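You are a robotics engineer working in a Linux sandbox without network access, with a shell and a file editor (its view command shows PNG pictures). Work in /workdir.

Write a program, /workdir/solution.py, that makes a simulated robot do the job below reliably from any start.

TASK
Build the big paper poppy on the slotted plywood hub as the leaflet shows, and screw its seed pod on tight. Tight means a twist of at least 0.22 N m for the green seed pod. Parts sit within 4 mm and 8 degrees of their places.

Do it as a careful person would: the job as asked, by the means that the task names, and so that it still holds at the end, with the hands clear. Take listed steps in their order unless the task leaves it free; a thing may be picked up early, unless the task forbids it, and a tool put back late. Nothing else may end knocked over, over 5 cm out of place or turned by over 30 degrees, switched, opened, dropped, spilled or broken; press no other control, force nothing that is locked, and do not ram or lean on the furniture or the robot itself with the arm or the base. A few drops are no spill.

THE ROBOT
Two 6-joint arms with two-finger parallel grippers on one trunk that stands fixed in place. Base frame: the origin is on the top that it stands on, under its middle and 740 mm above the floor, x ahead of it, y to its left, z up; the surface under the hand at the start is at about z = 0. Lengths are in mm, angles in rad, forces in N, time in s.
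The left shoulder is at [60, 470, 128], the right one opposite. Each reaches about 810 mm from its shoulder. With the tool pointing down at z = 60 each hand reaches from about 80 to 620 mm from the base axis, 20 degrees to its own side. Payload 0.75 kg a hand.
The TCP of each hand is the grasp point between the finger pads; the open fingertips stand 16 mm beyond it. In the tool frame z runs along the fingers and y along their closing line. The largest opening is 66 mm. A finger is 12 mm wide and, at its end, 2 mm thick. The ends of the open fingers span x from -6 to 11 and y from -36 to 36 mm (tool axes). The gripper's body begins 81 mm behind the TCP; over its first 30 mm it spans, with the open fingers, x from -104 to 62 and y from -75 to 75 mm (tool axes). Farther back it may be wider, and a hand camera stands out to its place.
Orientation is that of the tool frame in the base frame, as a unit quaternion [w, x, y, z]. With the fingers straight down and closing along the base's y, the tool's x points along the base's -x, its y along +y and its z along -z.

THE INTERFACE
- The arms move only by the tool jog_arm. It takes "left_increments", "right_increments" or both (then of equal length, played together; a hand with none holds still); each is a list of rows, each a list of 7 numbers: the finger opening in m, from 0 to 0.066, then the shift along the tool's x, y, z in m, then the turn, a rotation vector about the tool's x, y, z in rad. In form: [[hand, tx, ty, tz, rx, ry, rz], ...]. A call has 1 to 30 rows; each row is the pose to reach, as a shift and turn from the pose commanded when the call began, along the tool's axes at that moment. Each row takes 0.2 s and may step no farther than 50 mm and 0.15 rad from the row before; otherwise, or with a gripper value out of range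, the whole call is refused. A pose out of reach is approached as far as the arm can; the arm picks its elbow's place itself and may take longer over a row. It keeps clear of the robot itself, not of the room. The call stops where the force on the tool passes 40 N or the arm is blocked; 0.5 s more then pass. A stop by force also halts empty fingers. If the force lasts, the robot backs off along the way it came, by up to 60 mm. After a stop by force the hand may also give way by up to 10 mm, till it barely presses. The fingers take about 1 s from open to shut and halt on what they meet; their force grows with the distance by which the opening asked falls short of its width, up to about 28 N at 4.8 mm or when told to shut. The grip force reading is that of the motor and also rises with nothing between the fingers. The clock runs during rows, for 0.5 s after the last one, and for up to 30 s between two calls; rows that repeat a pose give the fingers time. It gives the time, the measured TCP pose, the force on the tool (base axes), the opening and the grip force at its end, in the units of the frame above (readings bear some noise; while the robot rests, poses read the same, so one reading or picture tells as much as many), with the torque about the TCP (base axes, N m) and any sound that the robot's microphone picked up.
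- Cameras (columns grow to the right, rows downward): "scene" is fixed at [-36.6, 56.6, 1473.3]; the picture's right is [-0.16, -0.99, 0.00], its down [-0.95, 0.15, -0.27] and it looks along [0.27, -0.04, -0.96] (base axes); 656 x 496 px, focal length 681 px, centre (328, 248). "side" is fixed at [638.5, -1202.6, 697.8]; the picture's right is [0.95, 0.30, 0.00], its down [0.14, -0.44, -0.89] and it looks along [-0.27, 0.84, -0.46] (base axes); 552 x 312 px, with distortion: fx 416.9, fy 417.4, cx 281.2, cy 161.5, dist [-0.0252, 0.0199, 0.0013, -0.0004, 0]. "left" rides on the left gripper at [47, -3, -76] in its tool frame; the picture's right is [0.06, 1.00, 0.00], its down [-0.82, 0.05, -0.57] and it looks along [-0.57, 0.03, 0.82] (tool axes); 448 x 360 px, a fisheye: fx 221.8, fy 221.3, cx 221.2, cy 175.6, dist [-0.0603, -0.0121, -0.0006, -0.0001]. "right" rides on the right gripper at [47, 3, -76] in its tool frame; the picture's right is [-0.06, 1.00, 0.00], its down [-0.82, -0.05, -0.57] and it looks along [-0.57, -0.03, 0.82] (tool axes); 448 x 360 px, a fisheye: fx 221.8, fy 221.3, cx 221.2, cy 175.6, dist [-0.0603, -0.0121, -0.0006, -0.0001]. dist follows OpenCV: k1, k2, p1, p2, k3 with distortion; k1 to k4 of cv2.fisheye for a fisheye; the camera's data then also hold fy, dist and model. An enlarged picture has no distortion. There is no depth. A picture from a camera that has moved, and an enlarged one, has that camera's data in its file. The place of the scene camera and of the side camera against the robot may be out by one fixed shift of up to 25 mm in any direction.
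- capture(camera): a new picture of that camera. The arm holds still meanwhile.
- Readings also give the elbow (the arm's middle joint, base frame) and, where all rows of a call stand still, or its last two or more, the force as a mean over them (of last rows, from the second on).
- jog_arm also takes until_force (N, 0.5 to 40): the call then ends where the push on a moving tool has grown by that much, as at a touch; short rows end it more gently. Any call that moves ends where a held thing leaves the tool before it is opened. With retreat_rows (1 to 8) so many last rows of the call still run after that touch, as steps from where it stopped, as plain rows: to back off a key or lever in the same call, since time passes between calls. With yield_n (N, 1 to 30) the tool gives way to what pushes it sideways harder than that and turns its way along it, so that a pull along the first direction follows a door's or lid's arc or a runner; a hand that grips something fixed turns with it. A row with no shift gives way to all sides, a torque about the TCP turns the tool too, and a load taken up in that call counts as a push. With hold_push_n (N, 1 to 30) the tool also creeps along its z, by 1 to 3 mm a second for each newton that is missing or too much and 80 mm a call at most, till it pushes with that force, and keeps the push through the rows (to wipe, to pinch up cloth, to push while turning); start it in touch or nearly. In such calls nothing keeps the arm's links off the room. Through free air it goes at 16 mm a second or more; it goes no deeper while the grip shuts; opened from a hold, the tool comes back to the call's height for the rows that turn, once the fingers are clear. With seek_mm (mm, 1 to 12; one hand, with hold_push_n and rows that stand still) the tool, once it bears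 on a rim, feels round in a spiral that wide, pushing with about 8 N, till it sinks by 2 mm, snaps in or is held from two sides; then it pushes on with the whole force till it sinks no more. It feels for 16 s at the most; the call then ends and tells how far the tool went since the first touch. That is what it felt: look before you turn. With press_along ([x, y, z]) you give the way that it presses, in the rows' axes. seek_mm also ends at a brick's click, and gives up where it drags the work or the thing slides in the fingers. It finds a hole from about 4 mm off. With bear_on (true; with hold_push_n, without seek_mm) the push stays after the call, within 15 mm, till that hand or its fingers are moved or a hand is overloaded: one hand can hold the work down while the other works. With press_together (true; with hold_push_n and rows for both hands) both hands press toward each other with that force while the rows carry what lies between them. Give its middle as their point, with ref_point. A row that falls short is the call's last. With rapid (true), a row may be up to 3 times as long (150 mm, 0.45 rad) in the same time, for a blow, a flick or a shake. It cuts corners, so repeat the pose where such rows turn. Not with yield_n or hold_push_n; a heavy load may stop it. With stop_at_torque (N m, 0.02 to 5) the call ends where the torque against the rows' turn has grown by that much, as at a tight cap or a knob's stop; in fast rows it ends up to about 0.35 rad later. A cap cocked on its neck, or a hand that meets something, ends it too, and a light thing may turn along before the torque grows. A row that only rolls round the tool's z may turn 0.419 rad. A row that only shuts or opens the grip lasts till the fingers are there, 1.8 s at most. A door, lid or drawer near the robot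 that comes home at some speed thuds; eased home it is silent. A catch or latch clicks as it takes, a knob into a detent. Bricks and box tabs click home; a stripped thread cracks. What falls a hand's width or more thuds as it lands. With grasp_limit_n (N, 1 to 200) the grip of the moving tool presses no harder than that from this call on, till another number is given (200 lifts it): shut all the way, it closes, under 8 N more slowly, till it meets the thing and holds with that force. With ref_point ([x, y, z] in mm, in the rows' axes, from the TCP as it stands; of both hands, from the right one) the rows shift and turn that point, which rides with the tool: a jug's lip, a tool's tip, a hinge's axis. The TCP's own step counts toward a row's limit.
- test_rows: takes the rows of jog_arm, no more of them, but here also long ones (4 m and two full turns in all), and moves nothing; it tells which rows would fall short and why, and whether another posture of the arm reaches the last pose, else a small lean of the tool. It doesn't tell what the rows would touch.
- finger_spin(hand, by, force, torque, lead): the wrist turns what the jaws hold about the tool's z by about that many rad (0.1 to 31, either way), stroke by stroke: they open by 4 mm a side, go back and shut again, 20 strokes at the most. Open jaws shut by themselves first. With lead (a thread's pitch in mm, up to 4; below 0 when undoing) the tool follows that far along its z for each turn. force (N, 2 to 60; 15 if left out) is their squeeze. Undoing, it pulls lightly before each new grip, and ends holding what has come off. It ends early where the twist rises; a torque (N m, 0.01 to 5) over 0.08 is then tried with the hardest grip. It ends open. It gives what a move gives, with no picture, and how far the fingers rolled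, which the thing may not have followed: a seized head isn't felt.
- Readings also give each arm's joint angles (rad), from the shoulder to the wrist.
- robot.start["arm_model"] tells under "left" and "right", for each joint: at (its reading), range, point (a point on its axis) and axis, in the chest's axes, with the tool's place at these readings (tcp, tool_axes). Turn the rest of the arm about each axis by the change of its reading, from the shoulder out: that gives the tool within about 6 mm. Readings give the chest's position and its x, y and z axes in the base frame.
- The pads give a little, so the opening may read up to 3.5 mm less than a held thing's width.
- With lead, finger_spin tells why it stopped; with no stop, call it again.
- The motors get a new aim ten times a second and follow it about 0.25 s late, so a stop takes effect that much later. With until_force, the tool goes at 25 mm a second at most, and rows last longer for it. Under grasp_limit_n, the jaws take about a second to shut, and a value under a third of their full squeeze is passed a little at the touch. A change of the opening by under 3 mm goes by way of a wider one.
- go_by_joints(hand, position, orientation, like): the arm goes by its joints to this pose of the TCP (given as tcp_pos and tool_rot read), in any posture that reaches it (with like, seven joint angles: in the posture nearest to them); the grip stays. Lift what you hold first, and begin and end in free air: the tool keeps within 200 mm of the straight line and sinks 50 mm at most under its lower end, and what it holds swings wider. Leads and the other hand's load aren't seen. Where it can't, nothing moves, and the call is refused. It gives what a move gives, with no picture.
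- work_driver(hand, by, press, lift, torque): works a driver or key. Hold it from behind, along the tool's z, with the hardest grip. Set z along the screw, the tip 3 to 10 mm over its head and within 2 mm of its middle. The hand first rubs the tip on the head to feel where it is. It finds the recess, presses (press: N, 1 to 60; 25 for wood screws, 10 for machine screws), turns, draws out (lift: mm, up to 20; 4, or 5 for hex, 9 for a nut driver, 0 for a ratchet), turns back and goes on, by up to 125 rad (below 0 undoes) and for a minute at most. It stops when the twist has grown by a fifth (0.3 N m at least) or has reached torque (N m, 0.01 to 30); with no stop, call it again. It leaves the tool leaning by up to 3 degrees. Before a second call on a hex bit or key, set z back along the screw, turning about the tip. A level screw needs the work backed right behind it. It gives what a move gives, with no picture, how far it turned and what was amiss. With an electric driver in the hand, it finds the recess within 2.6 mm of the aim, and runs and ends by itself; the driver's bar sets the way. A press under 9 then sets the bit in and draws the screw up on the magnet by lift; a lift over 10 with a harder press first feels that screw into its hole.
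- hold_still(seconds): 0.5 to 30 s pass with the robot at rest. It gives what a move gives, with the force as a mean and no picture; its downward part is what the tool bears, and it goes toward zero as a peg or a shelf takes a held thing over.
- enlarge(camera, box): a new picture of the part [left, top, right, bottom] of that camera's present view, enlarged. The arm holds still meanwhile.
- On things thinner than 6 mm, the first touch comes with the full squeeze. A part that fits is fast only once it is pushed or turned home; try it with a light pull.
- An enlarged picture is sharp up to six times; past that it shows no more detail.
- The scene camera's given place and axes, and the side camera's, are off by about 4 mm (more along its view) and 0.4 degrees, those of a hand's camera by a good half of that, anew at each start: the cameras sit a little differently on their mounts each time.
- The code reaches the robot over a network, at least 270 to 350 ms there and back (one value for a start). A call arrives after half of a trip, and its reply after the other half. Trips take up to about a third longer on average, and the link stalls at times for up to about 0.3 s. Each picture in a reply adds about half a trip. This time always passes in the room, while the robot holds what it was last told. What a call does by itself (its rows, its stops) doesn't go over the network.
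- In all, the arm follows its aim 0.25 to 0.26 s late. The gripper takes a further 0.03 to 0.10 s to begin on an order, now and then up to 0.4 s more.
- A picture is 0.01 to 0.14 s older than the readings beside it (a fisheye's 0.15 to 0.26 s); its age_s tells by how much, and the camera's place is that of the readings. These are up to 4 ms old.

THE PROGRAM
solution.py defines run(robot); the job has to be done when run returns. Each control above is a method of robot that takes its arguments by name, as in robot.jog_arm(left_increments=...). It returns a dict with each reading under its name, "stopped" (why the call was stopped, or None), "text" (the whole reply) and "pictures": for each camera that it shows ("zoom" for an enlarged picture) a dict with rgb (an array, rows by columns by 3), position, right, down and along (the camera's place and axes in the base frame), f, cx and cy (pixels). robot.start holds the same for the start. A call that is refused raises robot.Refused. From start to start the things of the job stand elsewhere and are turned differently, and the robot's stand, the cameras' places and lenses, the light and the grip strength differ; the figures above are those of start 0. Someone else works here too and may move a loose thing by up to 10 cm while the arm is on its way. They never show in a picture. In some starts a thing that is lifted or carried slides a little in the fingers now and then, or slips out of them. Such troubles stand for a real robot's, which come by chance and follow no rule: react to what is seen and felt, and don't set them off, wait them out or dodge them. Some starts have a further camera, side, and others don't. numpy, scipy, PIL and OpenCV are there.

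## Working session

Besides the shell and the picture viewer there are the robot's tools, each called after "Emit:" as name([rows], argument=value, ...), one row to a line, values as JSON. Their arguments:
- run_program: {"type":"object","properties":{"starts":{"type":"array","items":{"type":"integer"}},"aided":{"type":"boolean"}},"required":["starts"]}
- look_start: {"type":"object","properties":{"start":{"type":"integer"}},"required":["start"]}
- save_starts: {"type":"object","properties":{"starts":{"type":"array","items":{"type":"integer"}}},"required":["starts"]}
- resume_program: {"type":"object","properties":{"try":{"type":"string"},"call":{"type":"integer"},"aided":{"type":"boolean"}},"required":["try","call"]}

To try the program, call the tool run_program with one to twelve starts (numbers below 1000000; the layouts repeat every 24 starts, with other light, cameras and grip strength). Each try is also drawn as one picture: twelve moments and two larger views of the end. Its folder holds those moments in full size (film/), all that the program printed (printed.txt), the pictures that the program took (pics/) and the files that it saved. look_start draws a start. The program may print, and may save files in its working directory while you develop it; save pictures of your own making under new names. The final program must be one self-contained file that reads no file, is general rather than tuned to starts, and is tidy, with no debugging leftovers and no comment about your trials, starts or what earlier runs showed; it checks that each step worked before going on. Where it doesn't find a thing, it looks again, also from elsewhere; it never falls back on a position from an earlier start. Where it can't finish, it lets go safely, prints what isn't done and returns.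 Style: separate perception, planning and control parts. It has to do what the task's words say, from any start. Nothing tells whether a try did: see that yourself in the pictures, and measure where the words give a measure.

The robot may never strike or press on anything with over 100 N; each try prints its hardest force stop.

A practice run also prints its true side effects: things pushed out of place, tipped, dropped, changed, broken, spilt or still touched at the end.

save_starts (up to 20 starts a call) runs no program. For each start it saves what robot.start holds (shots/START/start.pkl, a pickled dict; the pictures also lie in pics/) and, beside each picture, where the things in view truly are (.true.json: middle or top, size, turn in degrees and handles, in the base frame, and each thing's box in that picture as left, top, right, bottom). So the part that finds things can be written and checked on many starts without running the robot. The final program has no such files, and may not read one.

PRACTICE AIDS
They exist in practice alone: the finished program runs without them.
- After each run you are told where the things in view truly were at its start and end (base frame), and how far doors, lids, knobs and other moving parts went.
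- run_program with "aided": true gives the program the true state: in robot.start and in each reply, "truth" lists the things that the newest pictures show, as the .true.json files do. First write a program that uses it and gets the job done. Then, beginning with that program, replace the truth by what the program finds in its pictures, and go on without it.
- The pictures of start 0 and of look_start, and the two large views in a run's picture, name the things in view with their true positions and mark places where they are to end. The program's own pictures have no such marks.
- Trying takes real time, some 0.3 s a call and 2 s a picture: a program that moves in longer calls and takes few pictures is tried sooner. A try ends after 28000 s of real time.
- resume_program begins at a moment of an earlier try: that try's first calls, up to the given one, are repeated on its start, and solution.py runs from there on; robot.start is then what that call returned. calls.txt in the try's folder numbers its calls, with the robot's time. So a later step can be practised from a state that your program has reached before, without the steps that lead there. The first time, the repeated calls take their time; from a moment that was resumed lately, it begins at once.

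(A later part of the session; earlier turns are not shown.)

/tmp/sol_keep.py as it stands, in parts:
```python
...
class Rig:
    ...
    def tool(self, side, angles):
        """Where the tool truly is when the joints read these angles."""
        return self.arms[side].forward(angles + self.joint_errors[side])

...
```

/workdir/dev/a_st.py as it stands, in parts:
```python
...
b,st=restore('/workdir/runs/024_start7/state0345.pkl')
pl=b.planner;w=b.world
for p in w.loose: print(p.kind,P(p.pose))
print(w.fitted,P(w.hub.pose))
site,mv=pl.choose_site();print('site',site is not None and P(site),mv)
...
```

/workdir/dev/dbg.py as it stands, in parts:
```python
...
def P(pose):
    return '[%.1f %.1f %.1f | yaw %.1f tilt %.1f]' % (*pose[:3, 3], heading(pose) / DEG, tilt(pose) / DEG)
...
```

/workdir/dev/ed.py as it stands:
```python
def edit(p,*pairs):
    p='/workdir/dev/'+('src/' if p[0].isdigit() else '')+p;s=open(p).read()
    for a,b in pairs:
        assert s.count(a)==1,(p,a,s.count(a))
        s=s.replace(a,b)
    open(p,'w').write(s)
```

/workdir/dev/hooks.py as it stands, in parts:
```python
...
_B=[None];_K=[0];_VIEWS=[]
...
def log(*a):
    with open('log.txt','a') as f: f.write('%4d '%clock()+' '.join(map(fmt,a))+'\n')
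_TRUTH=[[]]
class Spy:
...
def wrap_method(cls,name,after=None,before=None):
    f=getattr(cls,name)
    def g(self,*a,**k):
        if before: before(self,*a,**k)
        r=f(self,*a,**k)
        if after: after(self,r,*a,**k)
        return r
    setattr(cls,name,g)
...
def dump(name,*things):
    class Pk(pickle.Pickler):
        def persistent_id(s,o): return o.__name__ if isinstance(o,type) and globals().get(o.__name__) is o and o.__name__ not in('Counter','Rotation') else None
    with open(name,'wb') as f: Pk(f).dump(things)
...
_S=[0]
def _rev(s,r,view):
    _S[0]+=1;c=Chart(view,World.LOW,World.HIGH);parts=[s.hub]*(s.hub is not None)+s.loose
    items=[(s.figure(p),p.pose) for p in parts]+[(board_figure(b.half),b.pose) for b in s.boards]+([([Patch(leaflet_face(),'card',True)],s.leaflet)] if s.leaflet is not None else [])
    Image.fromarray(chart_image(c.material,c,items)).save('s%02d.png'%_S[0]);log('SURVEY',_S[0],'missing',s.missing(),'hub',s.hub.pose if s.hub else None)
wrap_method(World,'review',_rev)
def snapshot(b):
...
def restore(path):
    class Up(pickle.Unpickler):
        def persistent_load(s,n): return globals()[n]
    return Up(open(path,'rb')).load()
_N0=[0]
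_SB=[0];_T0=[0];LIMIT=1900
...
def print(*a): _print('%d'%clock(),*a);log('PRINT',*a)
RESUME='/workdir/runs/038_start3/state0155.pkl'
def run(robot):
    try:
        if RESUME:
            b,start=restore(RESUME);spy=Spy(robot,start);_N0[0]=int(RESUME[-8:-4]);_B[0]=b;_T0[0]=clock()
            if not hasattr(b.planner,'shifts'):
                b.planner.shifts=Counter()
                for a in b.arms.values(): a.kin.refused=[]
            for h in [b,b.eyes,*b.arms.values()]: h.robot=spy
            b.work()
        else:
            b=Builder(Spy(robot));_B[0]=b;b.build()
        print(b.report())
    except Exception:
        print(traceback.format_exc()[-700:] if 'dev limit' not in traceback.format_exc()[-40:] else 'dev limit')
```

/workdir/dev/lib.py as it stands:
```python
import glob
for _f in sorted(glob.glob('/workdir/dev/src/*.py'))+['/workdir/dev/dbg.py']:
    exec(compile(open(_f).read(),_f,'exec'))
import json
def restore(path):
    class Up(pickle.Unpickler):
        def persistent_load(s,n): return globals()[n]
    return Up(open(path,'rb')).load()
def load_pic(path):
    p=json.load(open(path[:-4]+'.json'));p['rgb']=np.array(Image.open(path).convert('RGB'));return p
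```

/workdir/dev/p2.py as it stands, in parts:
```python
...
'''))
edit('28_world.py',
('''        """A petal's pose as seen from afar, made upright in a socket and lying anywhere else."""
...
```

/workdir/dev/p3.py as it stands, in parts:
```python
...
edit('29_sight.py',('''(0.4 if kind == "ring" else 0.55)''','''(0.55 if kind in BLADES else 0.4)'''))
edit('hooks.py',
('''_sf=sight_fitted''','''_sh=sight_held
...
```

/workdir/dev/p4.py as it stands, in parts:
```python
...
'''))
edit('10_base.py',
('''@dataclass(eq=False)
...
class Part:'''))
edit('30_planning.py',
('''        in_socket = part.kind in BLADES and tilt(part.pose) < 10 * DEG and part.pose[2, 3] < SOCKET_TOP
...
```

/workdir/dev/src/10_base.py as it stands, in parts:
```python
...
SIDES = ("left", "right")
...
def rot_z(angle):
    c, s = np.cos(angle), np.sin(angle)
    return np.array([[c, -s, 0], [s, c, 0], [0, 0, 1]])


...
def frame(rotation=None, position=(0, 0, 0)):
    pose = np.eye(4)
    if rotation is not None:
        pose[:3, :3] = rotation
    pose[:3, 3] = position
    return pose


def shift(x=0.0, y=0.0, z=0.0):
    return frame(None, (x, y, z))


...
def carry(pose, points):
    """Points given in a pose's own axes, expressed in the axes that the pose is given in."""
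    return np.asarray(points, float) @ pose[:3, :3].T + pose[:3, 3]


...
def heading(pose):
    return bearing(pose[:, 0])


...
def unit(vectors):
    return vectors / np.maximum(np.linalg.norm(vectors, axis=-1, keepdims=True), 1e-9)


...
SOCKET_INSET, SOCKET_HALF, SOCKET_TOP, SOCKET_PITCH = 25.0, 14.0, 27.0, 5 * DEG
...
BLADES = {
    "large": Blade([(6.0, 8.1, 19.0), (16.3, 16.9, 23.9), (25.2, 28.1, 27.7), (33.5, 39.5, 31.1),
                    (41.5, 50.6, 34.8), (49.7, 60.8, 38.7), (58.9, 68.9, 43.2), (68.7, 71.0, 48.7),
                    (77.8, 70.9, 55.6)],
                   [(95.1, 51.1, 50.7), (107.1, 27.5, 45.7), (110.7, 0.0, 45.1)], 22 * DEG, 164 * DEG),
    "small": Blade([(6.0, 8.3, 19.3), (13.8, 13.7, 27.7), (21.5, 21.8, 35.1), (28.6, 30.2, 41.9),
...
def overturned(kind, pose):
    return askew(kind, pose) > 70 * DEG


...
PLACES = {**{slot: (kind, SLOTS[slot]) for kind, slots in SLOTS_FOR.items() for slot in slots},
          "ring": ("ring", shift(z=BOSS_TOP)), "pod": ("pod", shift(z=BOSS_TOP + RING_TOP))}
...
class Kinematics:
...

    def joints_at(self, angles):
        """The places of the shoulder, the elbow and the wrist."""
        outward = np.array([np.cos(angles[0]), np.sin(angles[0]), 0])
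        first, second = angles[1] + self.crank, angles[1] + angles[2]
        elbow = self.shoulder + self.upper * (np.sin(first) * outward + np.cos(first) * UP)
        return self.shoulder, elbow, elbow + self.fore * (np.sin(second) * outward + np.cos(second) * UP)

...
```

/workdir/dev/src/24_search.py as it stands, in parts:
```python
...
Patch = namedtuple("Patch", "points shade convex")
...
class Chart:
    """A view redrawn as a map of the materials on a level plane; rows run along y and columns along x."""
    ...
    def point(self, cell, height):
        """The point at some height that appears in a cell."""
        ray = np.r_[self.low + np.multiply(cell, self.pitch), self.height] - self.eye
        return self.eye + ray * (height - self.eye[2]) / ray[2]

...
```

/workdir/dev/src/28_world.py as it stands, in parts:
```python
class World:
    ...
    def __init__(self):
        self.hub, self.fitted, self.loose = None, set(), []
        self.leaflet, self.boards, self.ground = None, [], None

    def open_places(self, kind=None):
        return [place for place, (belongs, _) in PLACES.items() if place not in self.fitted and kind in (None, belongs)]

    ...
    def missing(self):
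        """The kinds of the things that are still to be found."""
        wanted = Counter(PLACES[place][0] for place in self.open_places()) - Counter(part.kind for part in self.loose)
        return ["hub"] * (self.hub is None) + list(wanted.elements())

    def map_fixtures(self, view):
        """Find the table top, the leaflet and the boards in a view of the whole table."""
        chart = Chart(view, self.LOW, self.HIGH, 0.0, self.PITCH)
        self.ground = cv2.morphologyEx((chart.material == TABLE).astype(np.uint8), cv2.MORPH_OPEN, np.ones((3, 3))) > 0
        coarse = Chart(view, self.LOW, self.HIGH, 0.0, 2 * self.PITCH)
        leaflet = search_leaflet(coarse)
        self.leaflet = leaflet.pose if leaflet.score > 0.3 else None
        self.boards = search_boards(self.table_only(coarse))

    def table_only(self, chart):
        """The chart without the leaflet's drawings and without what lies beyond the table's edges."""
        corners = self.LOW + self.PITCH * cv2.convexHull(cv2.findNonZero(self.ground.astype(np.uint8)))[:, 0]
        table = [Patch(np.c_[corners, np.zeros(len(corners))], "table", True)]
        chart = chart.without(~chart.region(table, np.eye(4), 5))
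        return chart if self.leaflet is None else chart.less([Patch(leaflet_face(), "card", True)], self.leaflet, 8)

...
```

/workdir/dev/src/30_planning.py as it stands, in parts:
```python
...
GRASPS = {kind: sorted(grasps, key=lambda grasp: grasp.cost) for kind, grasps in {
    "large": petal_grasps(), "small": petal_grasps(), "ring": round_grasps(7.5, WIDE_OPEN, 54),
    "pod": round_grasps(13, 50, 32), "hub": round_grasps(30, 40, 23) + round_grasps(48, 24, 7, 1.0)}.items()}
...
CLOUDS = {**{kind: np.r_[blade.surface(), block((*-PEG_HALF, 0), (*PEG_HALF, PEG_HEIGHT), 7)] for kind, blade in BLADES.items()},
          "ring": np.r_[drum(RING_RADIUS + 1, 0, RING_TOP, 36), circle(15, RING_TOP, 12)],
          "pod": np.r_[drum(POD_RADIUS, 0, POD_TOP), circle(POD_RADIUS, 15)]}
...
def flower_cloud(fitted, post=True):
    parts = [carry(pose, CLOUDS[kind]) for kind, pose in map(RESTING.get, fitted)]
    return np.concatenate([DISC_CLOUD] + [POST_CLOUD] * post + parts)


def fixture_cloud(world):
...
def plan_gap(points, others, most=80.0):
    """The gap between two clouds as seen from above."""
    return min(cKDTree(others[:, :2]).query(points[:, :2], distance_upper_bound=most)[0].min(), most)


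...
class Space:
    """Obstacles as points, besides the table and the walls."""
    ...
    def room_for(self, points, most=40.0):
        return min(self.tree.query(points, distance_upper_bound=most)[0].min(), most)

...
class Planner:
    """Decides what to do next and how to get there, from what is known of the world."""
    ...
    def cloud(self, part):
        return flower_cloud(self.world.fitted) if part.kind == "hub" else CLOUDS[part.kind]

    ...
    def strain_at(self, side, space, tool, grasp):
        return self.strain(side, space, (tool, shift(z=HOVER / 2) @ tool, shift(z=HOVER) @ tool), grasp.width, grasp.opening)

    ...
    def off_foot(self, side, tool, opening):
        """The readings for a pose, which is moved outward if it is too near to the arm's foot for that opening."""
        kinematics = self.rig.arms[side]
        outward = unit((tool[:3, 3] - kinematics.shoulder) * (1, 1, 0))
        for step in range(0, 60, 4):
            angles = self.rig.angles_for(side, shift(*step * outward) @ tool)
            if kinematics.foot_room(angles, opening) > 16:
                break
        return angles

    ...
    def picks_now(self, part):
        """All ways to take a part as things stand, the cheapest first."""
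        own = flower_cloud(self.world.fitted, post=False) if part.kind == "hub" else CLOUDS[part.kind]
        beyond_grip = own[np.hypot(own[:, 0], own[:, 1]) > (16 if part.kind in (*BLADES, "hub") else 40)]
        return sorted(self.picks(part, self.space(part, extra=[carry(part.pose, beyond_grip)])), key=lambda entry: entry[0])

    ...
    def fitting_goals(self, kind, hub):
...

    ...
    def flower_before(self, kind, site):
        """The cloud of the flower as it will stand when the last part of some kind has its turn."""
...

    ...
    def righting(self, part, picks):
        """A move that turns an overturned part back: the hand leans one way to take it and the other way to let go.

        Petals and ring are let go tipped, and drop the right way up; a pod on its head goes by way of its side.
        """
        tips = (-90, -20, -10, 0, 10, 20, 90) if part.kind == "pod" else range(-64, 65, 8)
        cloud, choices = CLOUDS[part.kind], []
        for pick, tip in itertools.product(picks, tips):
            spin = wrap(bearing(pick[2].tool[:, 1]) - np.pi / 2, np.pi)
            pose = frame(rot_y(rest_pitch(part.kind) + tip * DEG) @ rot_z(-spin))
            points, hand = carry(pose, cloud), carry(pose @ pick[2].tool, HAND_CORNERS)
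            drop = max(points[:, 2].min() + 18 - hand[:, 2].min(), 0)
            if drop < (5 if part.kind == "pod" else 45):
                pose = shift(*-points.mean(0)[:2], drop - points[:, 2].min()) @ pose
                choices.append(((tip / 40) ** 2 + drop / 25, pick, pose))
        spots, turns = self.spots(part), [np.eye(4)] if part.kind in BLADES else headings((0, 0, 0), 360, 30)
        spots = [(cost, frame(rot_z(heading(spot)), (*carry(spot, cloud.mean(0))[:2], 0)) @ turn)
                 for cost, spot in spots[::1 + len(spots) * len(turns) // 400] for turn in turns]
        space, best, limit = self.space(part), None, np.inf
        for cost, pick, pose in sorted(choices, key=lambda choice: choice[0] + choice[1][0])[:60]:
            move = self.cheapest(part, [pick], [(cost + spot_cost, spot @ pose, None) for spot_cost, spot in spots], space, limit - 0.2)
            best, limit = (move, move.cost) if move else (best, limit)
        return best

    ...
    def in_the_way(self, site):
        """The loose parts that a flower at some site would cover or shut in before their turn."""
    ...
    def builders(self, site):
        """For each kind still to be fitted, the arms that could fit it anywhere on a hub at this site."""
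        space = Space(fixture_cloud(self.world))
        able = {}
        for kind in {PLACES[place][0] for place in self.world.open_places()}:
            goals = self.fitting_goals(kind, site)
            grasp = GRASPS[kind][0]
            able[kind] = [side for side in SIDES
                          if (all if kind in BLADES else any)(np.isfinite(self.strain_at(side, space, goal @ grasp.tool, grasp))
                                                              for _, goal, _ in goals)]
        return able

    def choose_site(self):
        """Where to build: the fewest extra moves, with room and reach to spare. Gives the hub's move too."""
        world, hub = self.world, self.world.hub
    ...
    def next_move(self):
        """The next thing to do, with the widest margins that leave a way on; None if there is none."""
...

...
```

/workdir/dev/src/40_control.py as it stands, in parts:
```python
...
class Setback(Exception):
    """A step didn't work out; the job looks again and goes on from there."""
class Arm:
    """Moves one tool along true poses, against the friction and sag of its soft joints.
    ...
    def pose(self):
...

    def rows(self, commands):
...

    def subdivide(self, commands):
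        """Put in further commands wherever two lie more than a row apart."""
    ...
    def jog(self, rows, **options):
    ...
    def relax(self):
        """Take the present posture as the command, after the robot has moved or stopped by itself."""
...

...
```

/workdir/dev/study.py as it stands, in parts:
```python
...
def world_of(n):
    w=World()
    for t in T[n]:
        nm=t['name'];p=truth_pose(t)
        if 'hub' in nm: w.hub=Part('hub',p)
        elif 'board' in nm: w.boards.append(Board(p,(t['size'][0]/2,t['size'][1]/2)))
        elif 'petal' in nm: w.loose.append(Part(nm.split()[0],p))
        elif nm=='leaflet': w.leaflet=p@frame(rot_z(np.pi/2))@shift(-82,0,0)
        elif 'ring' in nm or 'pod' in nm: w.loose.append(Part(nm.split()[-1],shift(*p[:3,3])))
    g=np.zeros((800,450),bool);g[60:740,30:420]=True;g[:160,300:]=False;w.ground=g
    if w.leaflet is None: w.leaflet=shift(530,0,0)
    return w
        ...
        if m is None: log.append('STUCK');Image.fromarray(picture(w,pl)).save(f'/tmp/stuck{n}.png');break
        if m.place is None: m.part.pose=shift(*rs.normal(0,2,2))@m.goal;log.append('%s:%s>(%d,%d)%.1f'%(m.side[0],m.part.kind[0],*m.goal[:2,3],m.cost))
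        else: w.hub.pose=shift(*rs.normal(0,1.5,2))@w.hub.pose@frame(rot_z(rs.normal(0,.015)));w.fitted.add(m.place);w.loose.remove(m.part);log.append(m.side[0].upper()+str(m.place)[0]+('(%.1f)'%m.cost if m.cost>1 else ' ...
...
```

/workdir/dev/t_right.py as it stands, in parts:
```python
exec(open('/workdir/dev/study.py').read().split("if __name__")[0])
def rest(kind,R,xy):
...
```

```bash
cd /workdir/dev; cat > /tmp/e.py <<'E'
from ed import edit
edit('30_planning.py',
('''        spots = [(cost, frame(rot_z(heading(spot)), (*carry(spot, cloud.mean(0))[:2], 0)) @ turn)
                 for cost, spot in spots[::1 + len(spots) * len(turns) // 400] for turn in turns]
''','''        spots = [(cost + max(self.world.edge_gap(spot[:2, 3]) / -50 + 5, 0), spot) for cost, spot in spots]
        spots = [(cost, frame(rot_z(heading(spot)), (*carry(spot, cloud.mean(0))[:2], 0)) @ turn)
                 for cost, spot in sorted(spots, key=lambda entry: entry[0])[::1 + len(spots) * len(turns) // 400] for turn in turns]
'''))
edit('30_planning.py',("max(self.world.edge_gap(spot[:2, 3]) / -50 + 5, 0)","max(250 - self.world.edge_gap(spot[:2, 3]), 0) / 60"))
edit('28_world.py',
('''        self.leaflet, self.boards, self.ground = None, [], None
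''','''        self.leaflet, self.boards = None, []
        self.ground, self.table = None, None  # a map of where things may be put, and the table top's outline
'''),
('''        coarse = Chart(view''','''        self.table = self.LOW + self.PITCH * cv2.convexHull(cv2.findNonZero(self.ground.astype(np.uint8)))[:, 0]
        coarse = Chart(view'''),
('''    def table_only(self, chart):''','''    def edge_gap(self, point):
        """How far a point is from the table's edge."""
        return cv2.pointPolygonTest(self.table.astype(np.float32), tuple(map(float, point)), True)

    def table_only(self, chart):'''),
('''        corners = self.LOW + self.PITCH * cv2.convexHull(cv2.findNonZero(self.ground.astype(np.uint8)))[:, 0]
        table = [Patch(np.c_[corners, np.zeros(len(corners))], "table", True)]
''','''        table = [Patch(np.c_[self.table, np.zeros(len(self.table))], "table", True)]
'''))
E
PYTHONPATH=. python3 /tmp/e.py
python3 - <<'E'
s=open('lib.py').read()
s=s.replace("    return Up(open(path,'rb')).load()","""    r=Up(open(path,'rb')).load()
    for w in r:
        w=getattr(w,'world',w)
        if isinstance(w,World) and not hasattr(w,'table'): w.table=w.LOW+w.PITCH*cv2.convexHull(cv2.findNonZero(w.ground.astype(np.uint8)))[:,0]
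    return r""")
open('lib.py','w').write(s)
s=open('hooks.py').read()
s=s.replace("            if not hasattr(b.planner,'shifts'):","""            w=b.world
            if not hasattr(w,'table'): w.table=w.LOW+w.PITCH*cv2.convexHull(cv2.findNonZero(w.ground.astype(np.uint8)))[:,0]
            if not hasattr(b.planner,'shifts'):""")
s=s.replace("RESUME='/workdir/runs/038_start3/state0155.pkl'","RESUME=None")
s=s.replace("""def _rev(s,r,view):
    _S[0]+=1;""","""def _rev(s,r,view):
    _S[0]+=1
    if s.missing():
        v=copy.copy(view);v.rgb=v.rgb.astype(np.float16);dump('survey%03d.pkl'%_S[0],v,s,_TRUTH[0])
    """)
open('hooks.py','w').write(s)
s=open('study.py').read()
s=s.replace("w.ground=g\n","w.ground=g;w.table=w.LOW+w.PITCH*cv2.convexHull(cv2.findNonZero(w.ground.astype(np.uint8)))[:,0]\n").replace("if m.place is None: m.part.pose","if m.place is None: pl.shifts[m.part.kind]+=1;m.part.pose")
open('study.py','w').write(s)
E
cat > drops.py <<'E'

# ---- dev only: open the fingers at a random moment of a carry
LIMIT=3200
_RS=[None];_LEFT=[None];_DONE=Counter()
def _plan_drop(b,r,arm,part,grasp):
    if _RS[0] is None:
        _RS[0]=np.random.RandomState(int(abs(b.robot.start['left_tcp_pos'][0]*1000+b.robot.start['right_tcp_pos'][1]*77))%99991);b.mode=_RS[0].rand()<MODE_A
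    rs=_RS[0];_LEFT[0]=None;key=(part.kind,len(b.world.fitted))
    if part.kind=='hub' or overturned(part.kind,part.pose) or _DONE[key]>=1: return
    if rs.rand()<(0.55*b.mode if part.kind in BLADES else 1.0 if b.move.place is not None else 0):
        _LEFT[0]=rs.uniform(0,1.15),key;_ROWS[0]=0
_ROWS=[0];MODE_A=0.7
wrap_method(Builder,'pick_up',_plan_drop)
_send=Arm.send
def send(self,commands,**options):
    b=_B[0]
    if _LEFT[0] is None or b.grip is None or self.holding is None: return _send(self,commands,**options)
    share,key=_LEFT[0];commands=self.subdivide(commands)
    if share>1 and _ROWS[0]==0: _ROWS[0]=1;return _send(self,commands,**options)
    k=max(1,min(int(share*len(commands)),len(commands)-1)) if share<=1 else 1
    _LEFT[0]=None;_DONE[key]+=1;_SB[0]=0;b.recover_limit=False
    for _ in range(k//26): _send(self,commands[:26]);commands=commands[26:];k-=26
    part=commands[:k+3];rows=self.rows(part);rows[k:,0]=min(self.gap+14,66)/1000
    self.jog(rows);self.command=part[-1];self.jog(self.rows([self.command]))
    log('DROPPED',key,'at',P(self.pose@b.grip));self.relax()
    raise Setback('dropped on purpose')
Arm.send=send
def _stage(b):
    n=len(b.world.fitted)
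    if getattr(b,'last_n',0)!=n: _SB[0]=0;b.recover_limit=False
    b.last_n=n
    if not b.world.open_places(): raise RuntimeError('dev limit')
wrap_method(Builder,'step',None,_stage)
E
./build.sh dbg.py hooks.py drops.py; timeout 300 python3 t_right.py 0 1; timeout 200 python3 study.py 8 11 22
```

```text
2724 ../solution.py
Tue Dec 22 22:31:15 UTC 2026
0 small -142 [136. 200.] 19 t0.5 left cost 5.0 lean 2 -> 111 askew 64 drop 27 goal [ 203. -209.  132.] j [-1.1  1.2  0.9 -2.2  1.2  2.3]
0 large -165 [165.  94.] 39 t0.6 left cost 2.5 lean 27 -> 90 askew 56 drop 0 goal [374. 442.  99.] j [-0.8  0.4  2.3  1.3  1.7 -2.7]
0 ring 180 [ 220. -228.] 134 t0.6 right cost 4.7 lean 36 -> 80 askew 64 drop 34 goal [ 171. -300.   61.] j [ 1.5  0.5  2.1 -0.6  1.8  2.9]
0 pod 180 [ 168. -109.] 336 t0.7 right cost 5.2 lean 36 -> 54 askew 90 drop 0 goal [ 208. -148.   17.] j [ 0.8  0.6  1.7  0.6  1.6 -2.6]
0 pod 90 [151. 115.] 97 t0.3 left cost 0.3 lean 54 -> 36 askew 0 drop 0 goal [ 193. -148.    0.] j [-1.5  0.9  1.   0.6  1.   1.9]
1 small -142 [193. 180.] 32 t0.6 left cost 4.4 lean 14 -> 99 askew 64 drop 0 goal [154. 253. 106.] j [-0.5  0.6  2.2 -0.9  2.   2.8]
1 large -165 [230. 115.] 28 t0.7 left cost 3.1 lean 15 -> 102 askew 56 drop 0 goal [239. 383.  99.] j [-1.3  0.5  2.4  0.9  1.9 -3. ]
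1 ring 180 [ 421. -124.] 209 t0.5 right cost 4.4 lean 36 -> 80 askew 64 drop 34 goal [190. 123.  61.] j [ 1.5  0.6  1.8 -2.5  0.8  2.7]
1 pod 180 [ 172. -288.] 36 t0.5 right cost 6.5 lean 36 -> 54 askew 90 drop 0 goal [201. 115.  17.] j [ 1.1  0.8  1.4  1.2  0.8 -1.8]
1 pod 90 [ 198. -141.] 82 t0.2 right cost 1.6 lean 27 -> 52 askew 20 drop 0 goal [196. 124.   6.] j [ 1.1  0.7  1.4  1.1  0.8 -1.7]
8 17 t3/17 l:r>(96,265)0.3 r:p>(405,-187)0.4 l:h>(253,66)0.1 l:h>(253,66)0.1 l:h>(253,66)0.1 l:h>(253,66)0.1 L0 L2 L6 L4 R3 R1 R5 l:s>(500,268)1.0 L7 Lr Rp
11 14 t4/19 l:h>(424,141)0.1 L2 L0 L6 L4(1.6) L1(1.9) r:s>(69,228)0.8 L3 r:s>(18,142)1.0 L7 r:s>(69,208)0.8 L5 Lr Lp
22 16 t6/28 l:r>(77,147)0.1 l:h>(272,47)0.1 l:h>(272,47)0.1 L6 r:s>(116,-162)0.4 l:h>(253,28)0.1 L0 L4 L2 R1 l:r>(482,88)0.3 R7 R3 R5(1.1) Lr Rp
```

```bash
cd /workdir/dev; cat > t8.py <<'E'
exec(open('/workdir/dev/study.py').read().split("if __name__")[0])
n=int(sys.argv[1]);rs=np.random.RandomState(n);w=world_of(n%24);pl=Planner(rig,w)
for k in range(7):
    m=pl.next_move()
    if m.part.kind=='hub':
        fx=Space(fixture_cloud(w));up=Space(fx.points[fx.points[:,2]>SOCKET_TOP+2]);whole=flower_cloud(range(8))[::3]
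        for nm,s in (('now',w.hub.pose),('site',m.goal)):
            print(nm,P(s),'room %.0f %.0f'%(2.5*fx.room_for(carry(s,whole)),up.room_for(carry(s,whole),45)),pl.builders(s),[(p.kind,p.pose[:2,3].round(),len(pl.picks_now(p)),round(plan_gap(carry(p.pose,CLOUDS[p.kind]),pl.flower_before(p.kind,s)))) for p in pl.in_the_way(s)],pl.daring)
    if m.place is None: pl.shifts[m.part.kind]+=1;m.part.pose=shift(*rs.normal(0,2,2))@m.goal
    else: w.hub.pose=shift(*rs.normal(0,1.5,2))@w.hub.pose@frame(rot_z(rs.normal(0,.015)));w.fitted.add(m.place);w.loose.remove(m.part)
E
python3 t8.py 8; python3 t8.py 22
```

```text
now [387.0 98.0 0.0 | yaw -97.0 tilt 0.0] room 20 19 {'small': [], 'large': ['left'], 'ring': ['left'], 'pod': ['left']} [('small', array([421.,  -7.]), 12, 1)] 0.0
site [253.7 66.0 0.0 | yaw -52.0 tilt 0.0] room 61 45 {'small': ['left', 'right'], 'large': ['left', 'right'], 'ring': ['left', 'right'], 'pod': ['left', 'right']} [] 0.0
now [249.1 70.8 0.0 | yaw -52.0 tilt 0.0] room 63 45 {'small': ['left'], 'large': ['left', 'right'], 'ring': ['left', 'right'], 'pod': ['left', 'right']} [] 0.0
site [253.7 66.0 0.0 | yaw -52.0 tilt 0.0] room 61 45 {'small': ['left', 'right'], 'large': ['left', 'right'], 'ring': ['left', 'right'], 'pod': ['left', 'right']} [] 0.0
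now [257.1 70.4 0.0 | yaw -52.0 tilt 0.0] room 58 45 {'small': ['left'], 'large': ['left'], 'ring': ['left', 'right'], 'pod': ['left', 'right']} [] 0.0
site [253.7 66.0 0.0 | yaw -52.0 tilt 0.0] room 61 45 {'small': ['left', 'right'], 'large': ['left', 'right'], 'ring': ['left', 'right'], 'pod': ['left', 'right']} [] 0.0
now [255.3 68.0 0.0 | yaw -52.0 tilt 0.0] room 63 45 {'small': ['left'], 'large': ['left', 'right'], 'ring': ['left', 'right'], 'pod': ['left', 'right']} [] 0.0
site [253.7 66.0 0.0 | yaw -52.0 tilt 0.0] room 61 45 {'small': ['left', 'right'], 'large': ['left', 'right'], 'ring': ['left', 'right'], 'pod': ['left', 'right']} [] 0.0
now [314.0 -1.0 0.0 | yaw 0.0 tilt 0.0] room 21 45 {'ring': ['left', 'right'], 'small': ['left', 'right'], 'pod': ['left', 'right'], 'large': ['left', 'right']} [('small', array([  94., -110.]), 15, 2), ('pod', array([492., -31.]), 31, 2)] 0.0
site [272.6 47.1 0.0 | yaw 15.0 tilt 0.0] room 36 45 {'ring': ['left', 'right'], 'small': ['left', 'right'], 'pod': ['left', 'right'], 'large': ['left', 'right']} [] 0.0
now [274.8 46.7 0.0 | yaw 15.0 tilt 0.0] room 36 45 {'ring': ['left', 'right'], 'small': ['left'], 'pod': ['left', 'right'], 'large': ['left', 'right']} [] 0.0
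site [272.6 47.1 0.0 | yaw 15.0 tilt 0.0] room 36 45 {'ring': ['left', 'right'], 'small': ['left', 'right'], 'pod': ['left', 'right'], 'large': ['left', 'right']} [] 0.0
now [273.0 43.5 0.0 | yaw 15.5 tilt 0.0] room 38 45 {'ring': ['left', 'right'], 'small': ['left'], 'pod': ['left', 'right'], 'large': ['left', 'right']} [] 0.0
site [253.7 28.3 0.0 | yaw 45.5 tilt 0.0] room 51 45 {'ring': ['left', 'right'], 'small': ['left', 'right'], 'pod': ['left', 'right'], 'large': ['left', 'right']} [] 0.0
```

```bash
cd /workdir/dev; cat > /tmp/e.py <<'E'
from ed import edit
edit('30_planning.py',
('''        """For each kind still to be fitted, the arms that could fit it anywhere on a hub at this site."""
        space = Space(fixture_cloud(self.world))
        able = {}
        for kind in {PLACES[place][0] for place in self.world.open_places()}:
            goals = self.fitting_goals(kind, site)
            grasp = GRASPS[kind][0]
            able[kind] = [side for side in SIDES
                          if (all if kind in BLADES else any)(np.isfinite(self.strain_at(side, space, goal @ grasp.tool, grasp))
                                                              for _, goal, _ in goals)]
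        return able
''','''        """For each kind still to be fitted, the arms that could fit it anywhere on a hub at this site.

        A new site needs some reach to spare, as the hub won't come to stand exactly on it.
        """
        space, spare = Space(fixture_cloud(self.world)), 0 if site is self.world.hub.pose else 8

        def can_fit(side, kind):
            farther, grasp = shift(*spare * self.rig.arms[side].outward(site[:3, 3])) @ site, GRASPS[kind][0]
            strains = (self.strain_at(side, space, goal @ grasp.tool, grasp) for _, goal, _ in self.fitting_goals(kind, farther))
            return (all if kind in BLADES else any)(map(np.isfinite, strains))
        kinds = {PLACES[place][0] for place in self.world.open_places()}
        return {kind: [side for side in SIDES if can_fit(side, kind)] for kind in kinds}
'''),
("outward = unit((tool[:3, 3] - kinematics.shoulder) * (1, 1, 0))","outward = kinematics.outward(tool[:3, 3])"))
edit('10_base.py',
('''    def joints_at(self, angles):''','''    def outward(self, point):
        """The level direction from the shoulder to a point."""
        return unit((point - self.shoulder) * (1, 1, 0))

    def joints_at(self, angles):'''))
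E
PYTHONPATH=. python3 /tmp/e.py; (timeout 550 python3 study.py $(seq 0 11) > /tmp/s1.txt & timeout 550 python3 study.py $(seq 12 23) > /tmp/s2.txt; wait); cat /tmp/s1.txt /tmp/s2.txt;./build.sh dbg.py hooks.py drops.py
```

```text
0 13 t2/12 l:r>(96,88)0.4 r:s>(136,-162)0.4 r:h>(329,-9)0.1 L6 L0 L2 L4 R5 R1 R7(2.6) R3 Lr Rp
1 12 t8/16 l:s>(155,162)2.0 r:h>(310,-9)0.1 L2 L4 L0 L6 L1 R5 R3 R7 Rr Rp
2 13 t7/12 l:s>(157,167)0.8 l:h>(272,9)0.1 L0 L4 L6 L2 L7 R1 R5 r:s>(136,-162)1.1 R3 Lr Rp
3 13 t2/10 r:p>(386,-226)0.1 l:r>(77,108)0.2 r:h>(234,-66)0.1 R2 L6(1.3) L0(1.1) L4 R5 R1 R3(1.6) R7 Lr Rp
4 15 t6/15 r:l>(152,-193)0.2 l:h>(253,-9)0.1 l:h>(253,-9)0.1 R4 L6 L0 l:h>(253,-9)0.1 r:s>(116,-201)0.4 L2 R5 R1 R3 R7(1.0) Lr Rp
5 13 t2/11 l:p>(77,-88)0.1 l:r>(19,128)0.2 r:h>(272,-28)0.4 L2 L0 L6 L4 R1 R7(1.2) R3 R5 Lr Lp
6 13 t2/11 r:p>(135,-88)0.2 r:h>(348,-9)0.1 L2 L0 L6 L4 R7 R3 R1(1.5) r:s>(193,-172)1.3 R5 Lr Lp
7 13 t5/10 l:r>(193,285)0.2 l:h>(272,47)0.1 L2 L4 r:s>(177,-147)0.9 L0 L6(1.4) R3 R7 R5 R1 Lr Rp
8 17 t3/18 l:r>(115,265)0.3 r:p>(405,-187)0.3 l:h>(234,66)0.1 l:h>(234,66)0.1 l:h>(234,66)0.1 l:h>(234,66)0.1 L6 L4 L2 L0 R3 R5 R1 r:s>(451,-7)1.0 R7 Lr Rp
9 13 t2/10 r:h>(424,-141)0.1 R2(1.1) R0 l:l>(184,63)0.8 R6 l:l>(86,63)1.8 R4(1.2) R1 R7 R5 R3 Rr Rp
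10 12 t3/8 r:s>(136,-162)0.4 l:h>(253,28)0.1 L0 L6 L2 L4 R7 R5 R3 R1 Lr Lp
11 14 t3/14 l:h>(424,141)0.1 L2 L0 L6 L4(1.6) L1(1.9) r:s>(69,228)0.8 L3 r:s>(18,142)1.0 L7 r:s>(69,208)0.8 L5 Lr Lp
12 15 t3/13 l:h>(367,141)0.1 L6 L0 L2 l:s>(148,194)1.0 L4 L5 L1 l:r>(154,265)0.4 l:h>(234,66)0.1 R3 r:s>(116,-162)0.6 R7 Lr Rp
13 13 t3/12 l:r>(135,147)0.2 r:h>(348,9)0.3 L0 L2 L6 L4 R1 R3 R7 r:s>(509,-145)1.0 R5 Lr Rp
14 15 t2/12 l:r>(77,147)0.2 r:h>(253,-28)0.1 L6 L2 L0 l:p>(463,68)0.3 L4 R7 R5 r:s>(116,-221)1.3 R3 r:s>(97,-181)7.0 R1 Lr Lp
15 14 t3/12 r:r>(77,-128)0.2 l:h>(234,66)0.1 L2 L6 L0 l:l>(96,246)0.8 L4 R7 R5(2.1) R1 l:s>(119,246)2.8 L3 Rr Rp(2.3)
16 16 t3/16 l:p>(19,167)0.2 r:r>(482,-88)0.3 l:h>(234,66)0.1 L6 L4(1.1) l:l>(502,311)0.8 L0 l:l>(77,355)8.1 L2(3.1) l:h>(234,66)0.1 R1 L3 R7 R5(2.3) Rr Lp
17 13 t1/7 l:p>(193,128)0.8 l:s>(116,113)0.5 L0 L6 L4 l:l>(446,390)7.6 L2 R5 L3 R7 R1(1.3) Lr Lp
18 14 t3/11 r:s>(36,203)0.6 r:s>(119,-226)1.1 r:r>(193,-305)0.3 r:h>(234,-66)0.1 L2 L6 L0 L4 R3 L1 R5 R7(1.1) Rr Rp
19 14 t4/13 r:p>(115,-108)0.1 l:r>(115,226)0.2 l:h>(272,47)0.1 L0 L4 L6 L2 L5 R1 R3 r:s>(456,-66)0.9 R7 Lr Rp
20 16 t1/10 l:r>(19,187)0.2 r:s>(157,-147)0.9 l:h>(234,66)0.1 r:h>(234,66)0.1 L6(1.1) L4 L2 l:l>(263,503)1.2 L0 R7 R5 R1 r:s>(475,-11)2.7 L3 Lr Rp
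21 13 t2/8 l:r>(115,206)0.2 r:p>(154,-206)0.2 l:h>(253,9)0.3 L6 L0 L2 L4 R3(1.3) R7(1.2) R5 R1 Lr Rp
22 15 t4/14 l:r>(77,147)0.1 l:h>(272,47)0.1 L6 r:s>(116,-162)0.4 l:h>(253,28)0.1 L0 L4 l:r>(482,88)0.3 L2 R1 R7 R3 R5(1.0) Lr Rp
23 14 t1/9 l:r>(115,246)0.1 r:s>(155,-162)0.4 l:p>(38,187)0.2 l:h>(234,66)0.1 L4 L0 L6 L2 R7 R3 R5 R1 Lr Lp
2730 ../solution.py
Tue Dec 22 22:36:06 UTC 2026
```

```bash
cd /workdir/dev; ls; wc -l src/*; cat build.sh; cat drops.py; cat t8.py
```

```text
a_14.py
a_16.py
a_9.py
a_l.py
a_l2.py
a_m.py
a_map.py
a_map2.py
a_map3.py
a_map4.py
a_map5.py
a_map6.py
a_map7.py
a_mask.py
a_near.py
a_near2.py
a_near3.py
a_p.py
a_p2.py
a_p3.py
a_p4.py
a_r.py
a_rt.py
a_st.py
a_wall.py
build.sh
col.py
col2.py
dbg.py
drops.py
e1.py
e10.py
e11.py
e12.py
e13.py
e2.py
e20.py
e21.py
e3.py
e4.py
e5.py
e6.py
e7.py
e8.py
e9.py
ed.py
fit0.py
fit1.py
fit2.py
fit3.py
fit4.py
fit5.py
fit6.py
guard.pkl
guard2.pkl
hooks.py
lg.sh
lib.py
m.py
maprows.pkl
p1.py
p2.py
p3.py
p4.py
src
src_bak1
study.py
t1.py
t2.py
t8.py
t_flip.py
t_loose.py
t_moved.py
t_right.py
truth.pkl
x_base.py
x_kin.py
xlib.py
   325 src/10_base.py
   308 src/20_vision.py
   222 src/24_search.py
    84 src/26_rig.py
   119 src/28_world.py
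   140 src/29_sight.py
   540 src/30_planning.py
   241 src/40_control.py
   539 src/50_job.py
  2518 total
#!/bin/bash
# build.sh [extra files...]  -> ../solution.py
cd /workdir/dev; cat src/*.py "$@" > ../solution.py; python3 -m py_compile ../solution.py && wc -l ../solution.py; date

# ---- dev only: open the fingers at a random moment of a carry
LIMIT=3200
_RS=[None];_LEFT=[None];_DONE=Counter()
def _plan_drop(b,r,arm,part,grasp):
    if _RS[0] is None:
        _RS[0]=np.random.RandomState(int(abs(b.robot.start['left_tcp_pos'][0]*1000+b.robot.start['right_tcp_pos'][1]*77))%99991);b.mode=_RS[0].rand()<MODE_A
    rs=_RS[0];_LEFT[0]=None;key=(part.kind,len(b.world.fitted))
    if part.kind=='hub' or overturned(part.kind,part.pose) or _DONE[key]>=1: return
    if rs.rand()<(0.55*b.mode if part.kind in BLADES else 1.0 if b.move.place is not None else 0):
        _LEFT[0]=rs.uniform(0,1.15),key;_ROWS[0]=0
_ROWS=[0];MODE_A=0.7
wrap_method(Builder,'pick_up',_plan_drop)
_send=Arm.send
def send(self,commands,**options):
    b=_B[0]
    if _LEFT[0] is None or b.grip is None or self.holding is None: return _send(self,commands,**options)
    share,key=_LEFT[0];commands=self.subdivide(commands)
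    if share>1 and _ROWS[0]==0: _ROWS[0]=1;return _send(self,commands,**options)
    k=max(1,min(int(share*len(commands)),len(commands)-1)) if share<=1 else 1
    _LEFT[0]=None;_DONE[key]+=1;_SB[0]=0;b.recover_limit=False
    for _ in range(k//26): _send(self,commands[:26]);commands=commands[26:];k-=26
    part=commands[:k+3];rows=self.rows(part);rows[k:,0]=min(self.gap+14,66)/1000
    self.jog(rows);self.command=part[-1];self.jog(self.rows([self.command]))
    log('DROPPED',key,'at',P(self.pose@b.grip));self.relax()
    raise Setback('dropped on purpose')
Arm.send=send
def _stage(b):
    n=len(b.world.fitted)
    if getattr(b,'last_n',0)!=n: _SB[0]=0;b.recover_limit=False
    b.last_n=n
    if not b.world.open_places(): raise RuntimeError('dev limit')
wrap_method(Builder,'step',None,_stage)
exec(open('/workdir/dev/study.py').read().split("if __name__")[0])
n=int(sys.argv[1]);rs=np.random.RandomState(n);w=world_of(n%24);pl=Planner(rig,w)
for k in range(7):
    m=pl.next_move()
    if m.part.kind=='hub':
        fx=Space(fixture_cloud(w));up=Space(fx.points[fx.points[:,2]>SOCKET_TOP+2]);whole=flower_cloud(range(8))[::3]
        for nm,s in (('now',w.hub.pose),('site',m.goal)):
            print(nm,P(s),'room %.0f %.0f'%(2.5*fx.room_for(carry(s,whole)),up.room_for(carry(s,whole),45)),pl.builders(s),[(p.kind,p.pose[:2,3].round(),len(pl.picks_now(p)),round(plan_gap(carry(p.pose,CLOUDS[p.kind]),pl.flower_before(p.kind,s)))) for p in pl.in_the_way(s)],pl.daring)
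    if m.place is None: pl.shifts[m.part.kind]+=1;m.part.pose=shift(*rs.normal(0,2,2))@m.goal
    else: w.hub.pose=shift(*rs.normal(0,1.5,2))@w.hub.pose@frame(rot_z(rs.normal(0,.015)));w.fitted.add(m.place);w.loose.remove(m.part)
```

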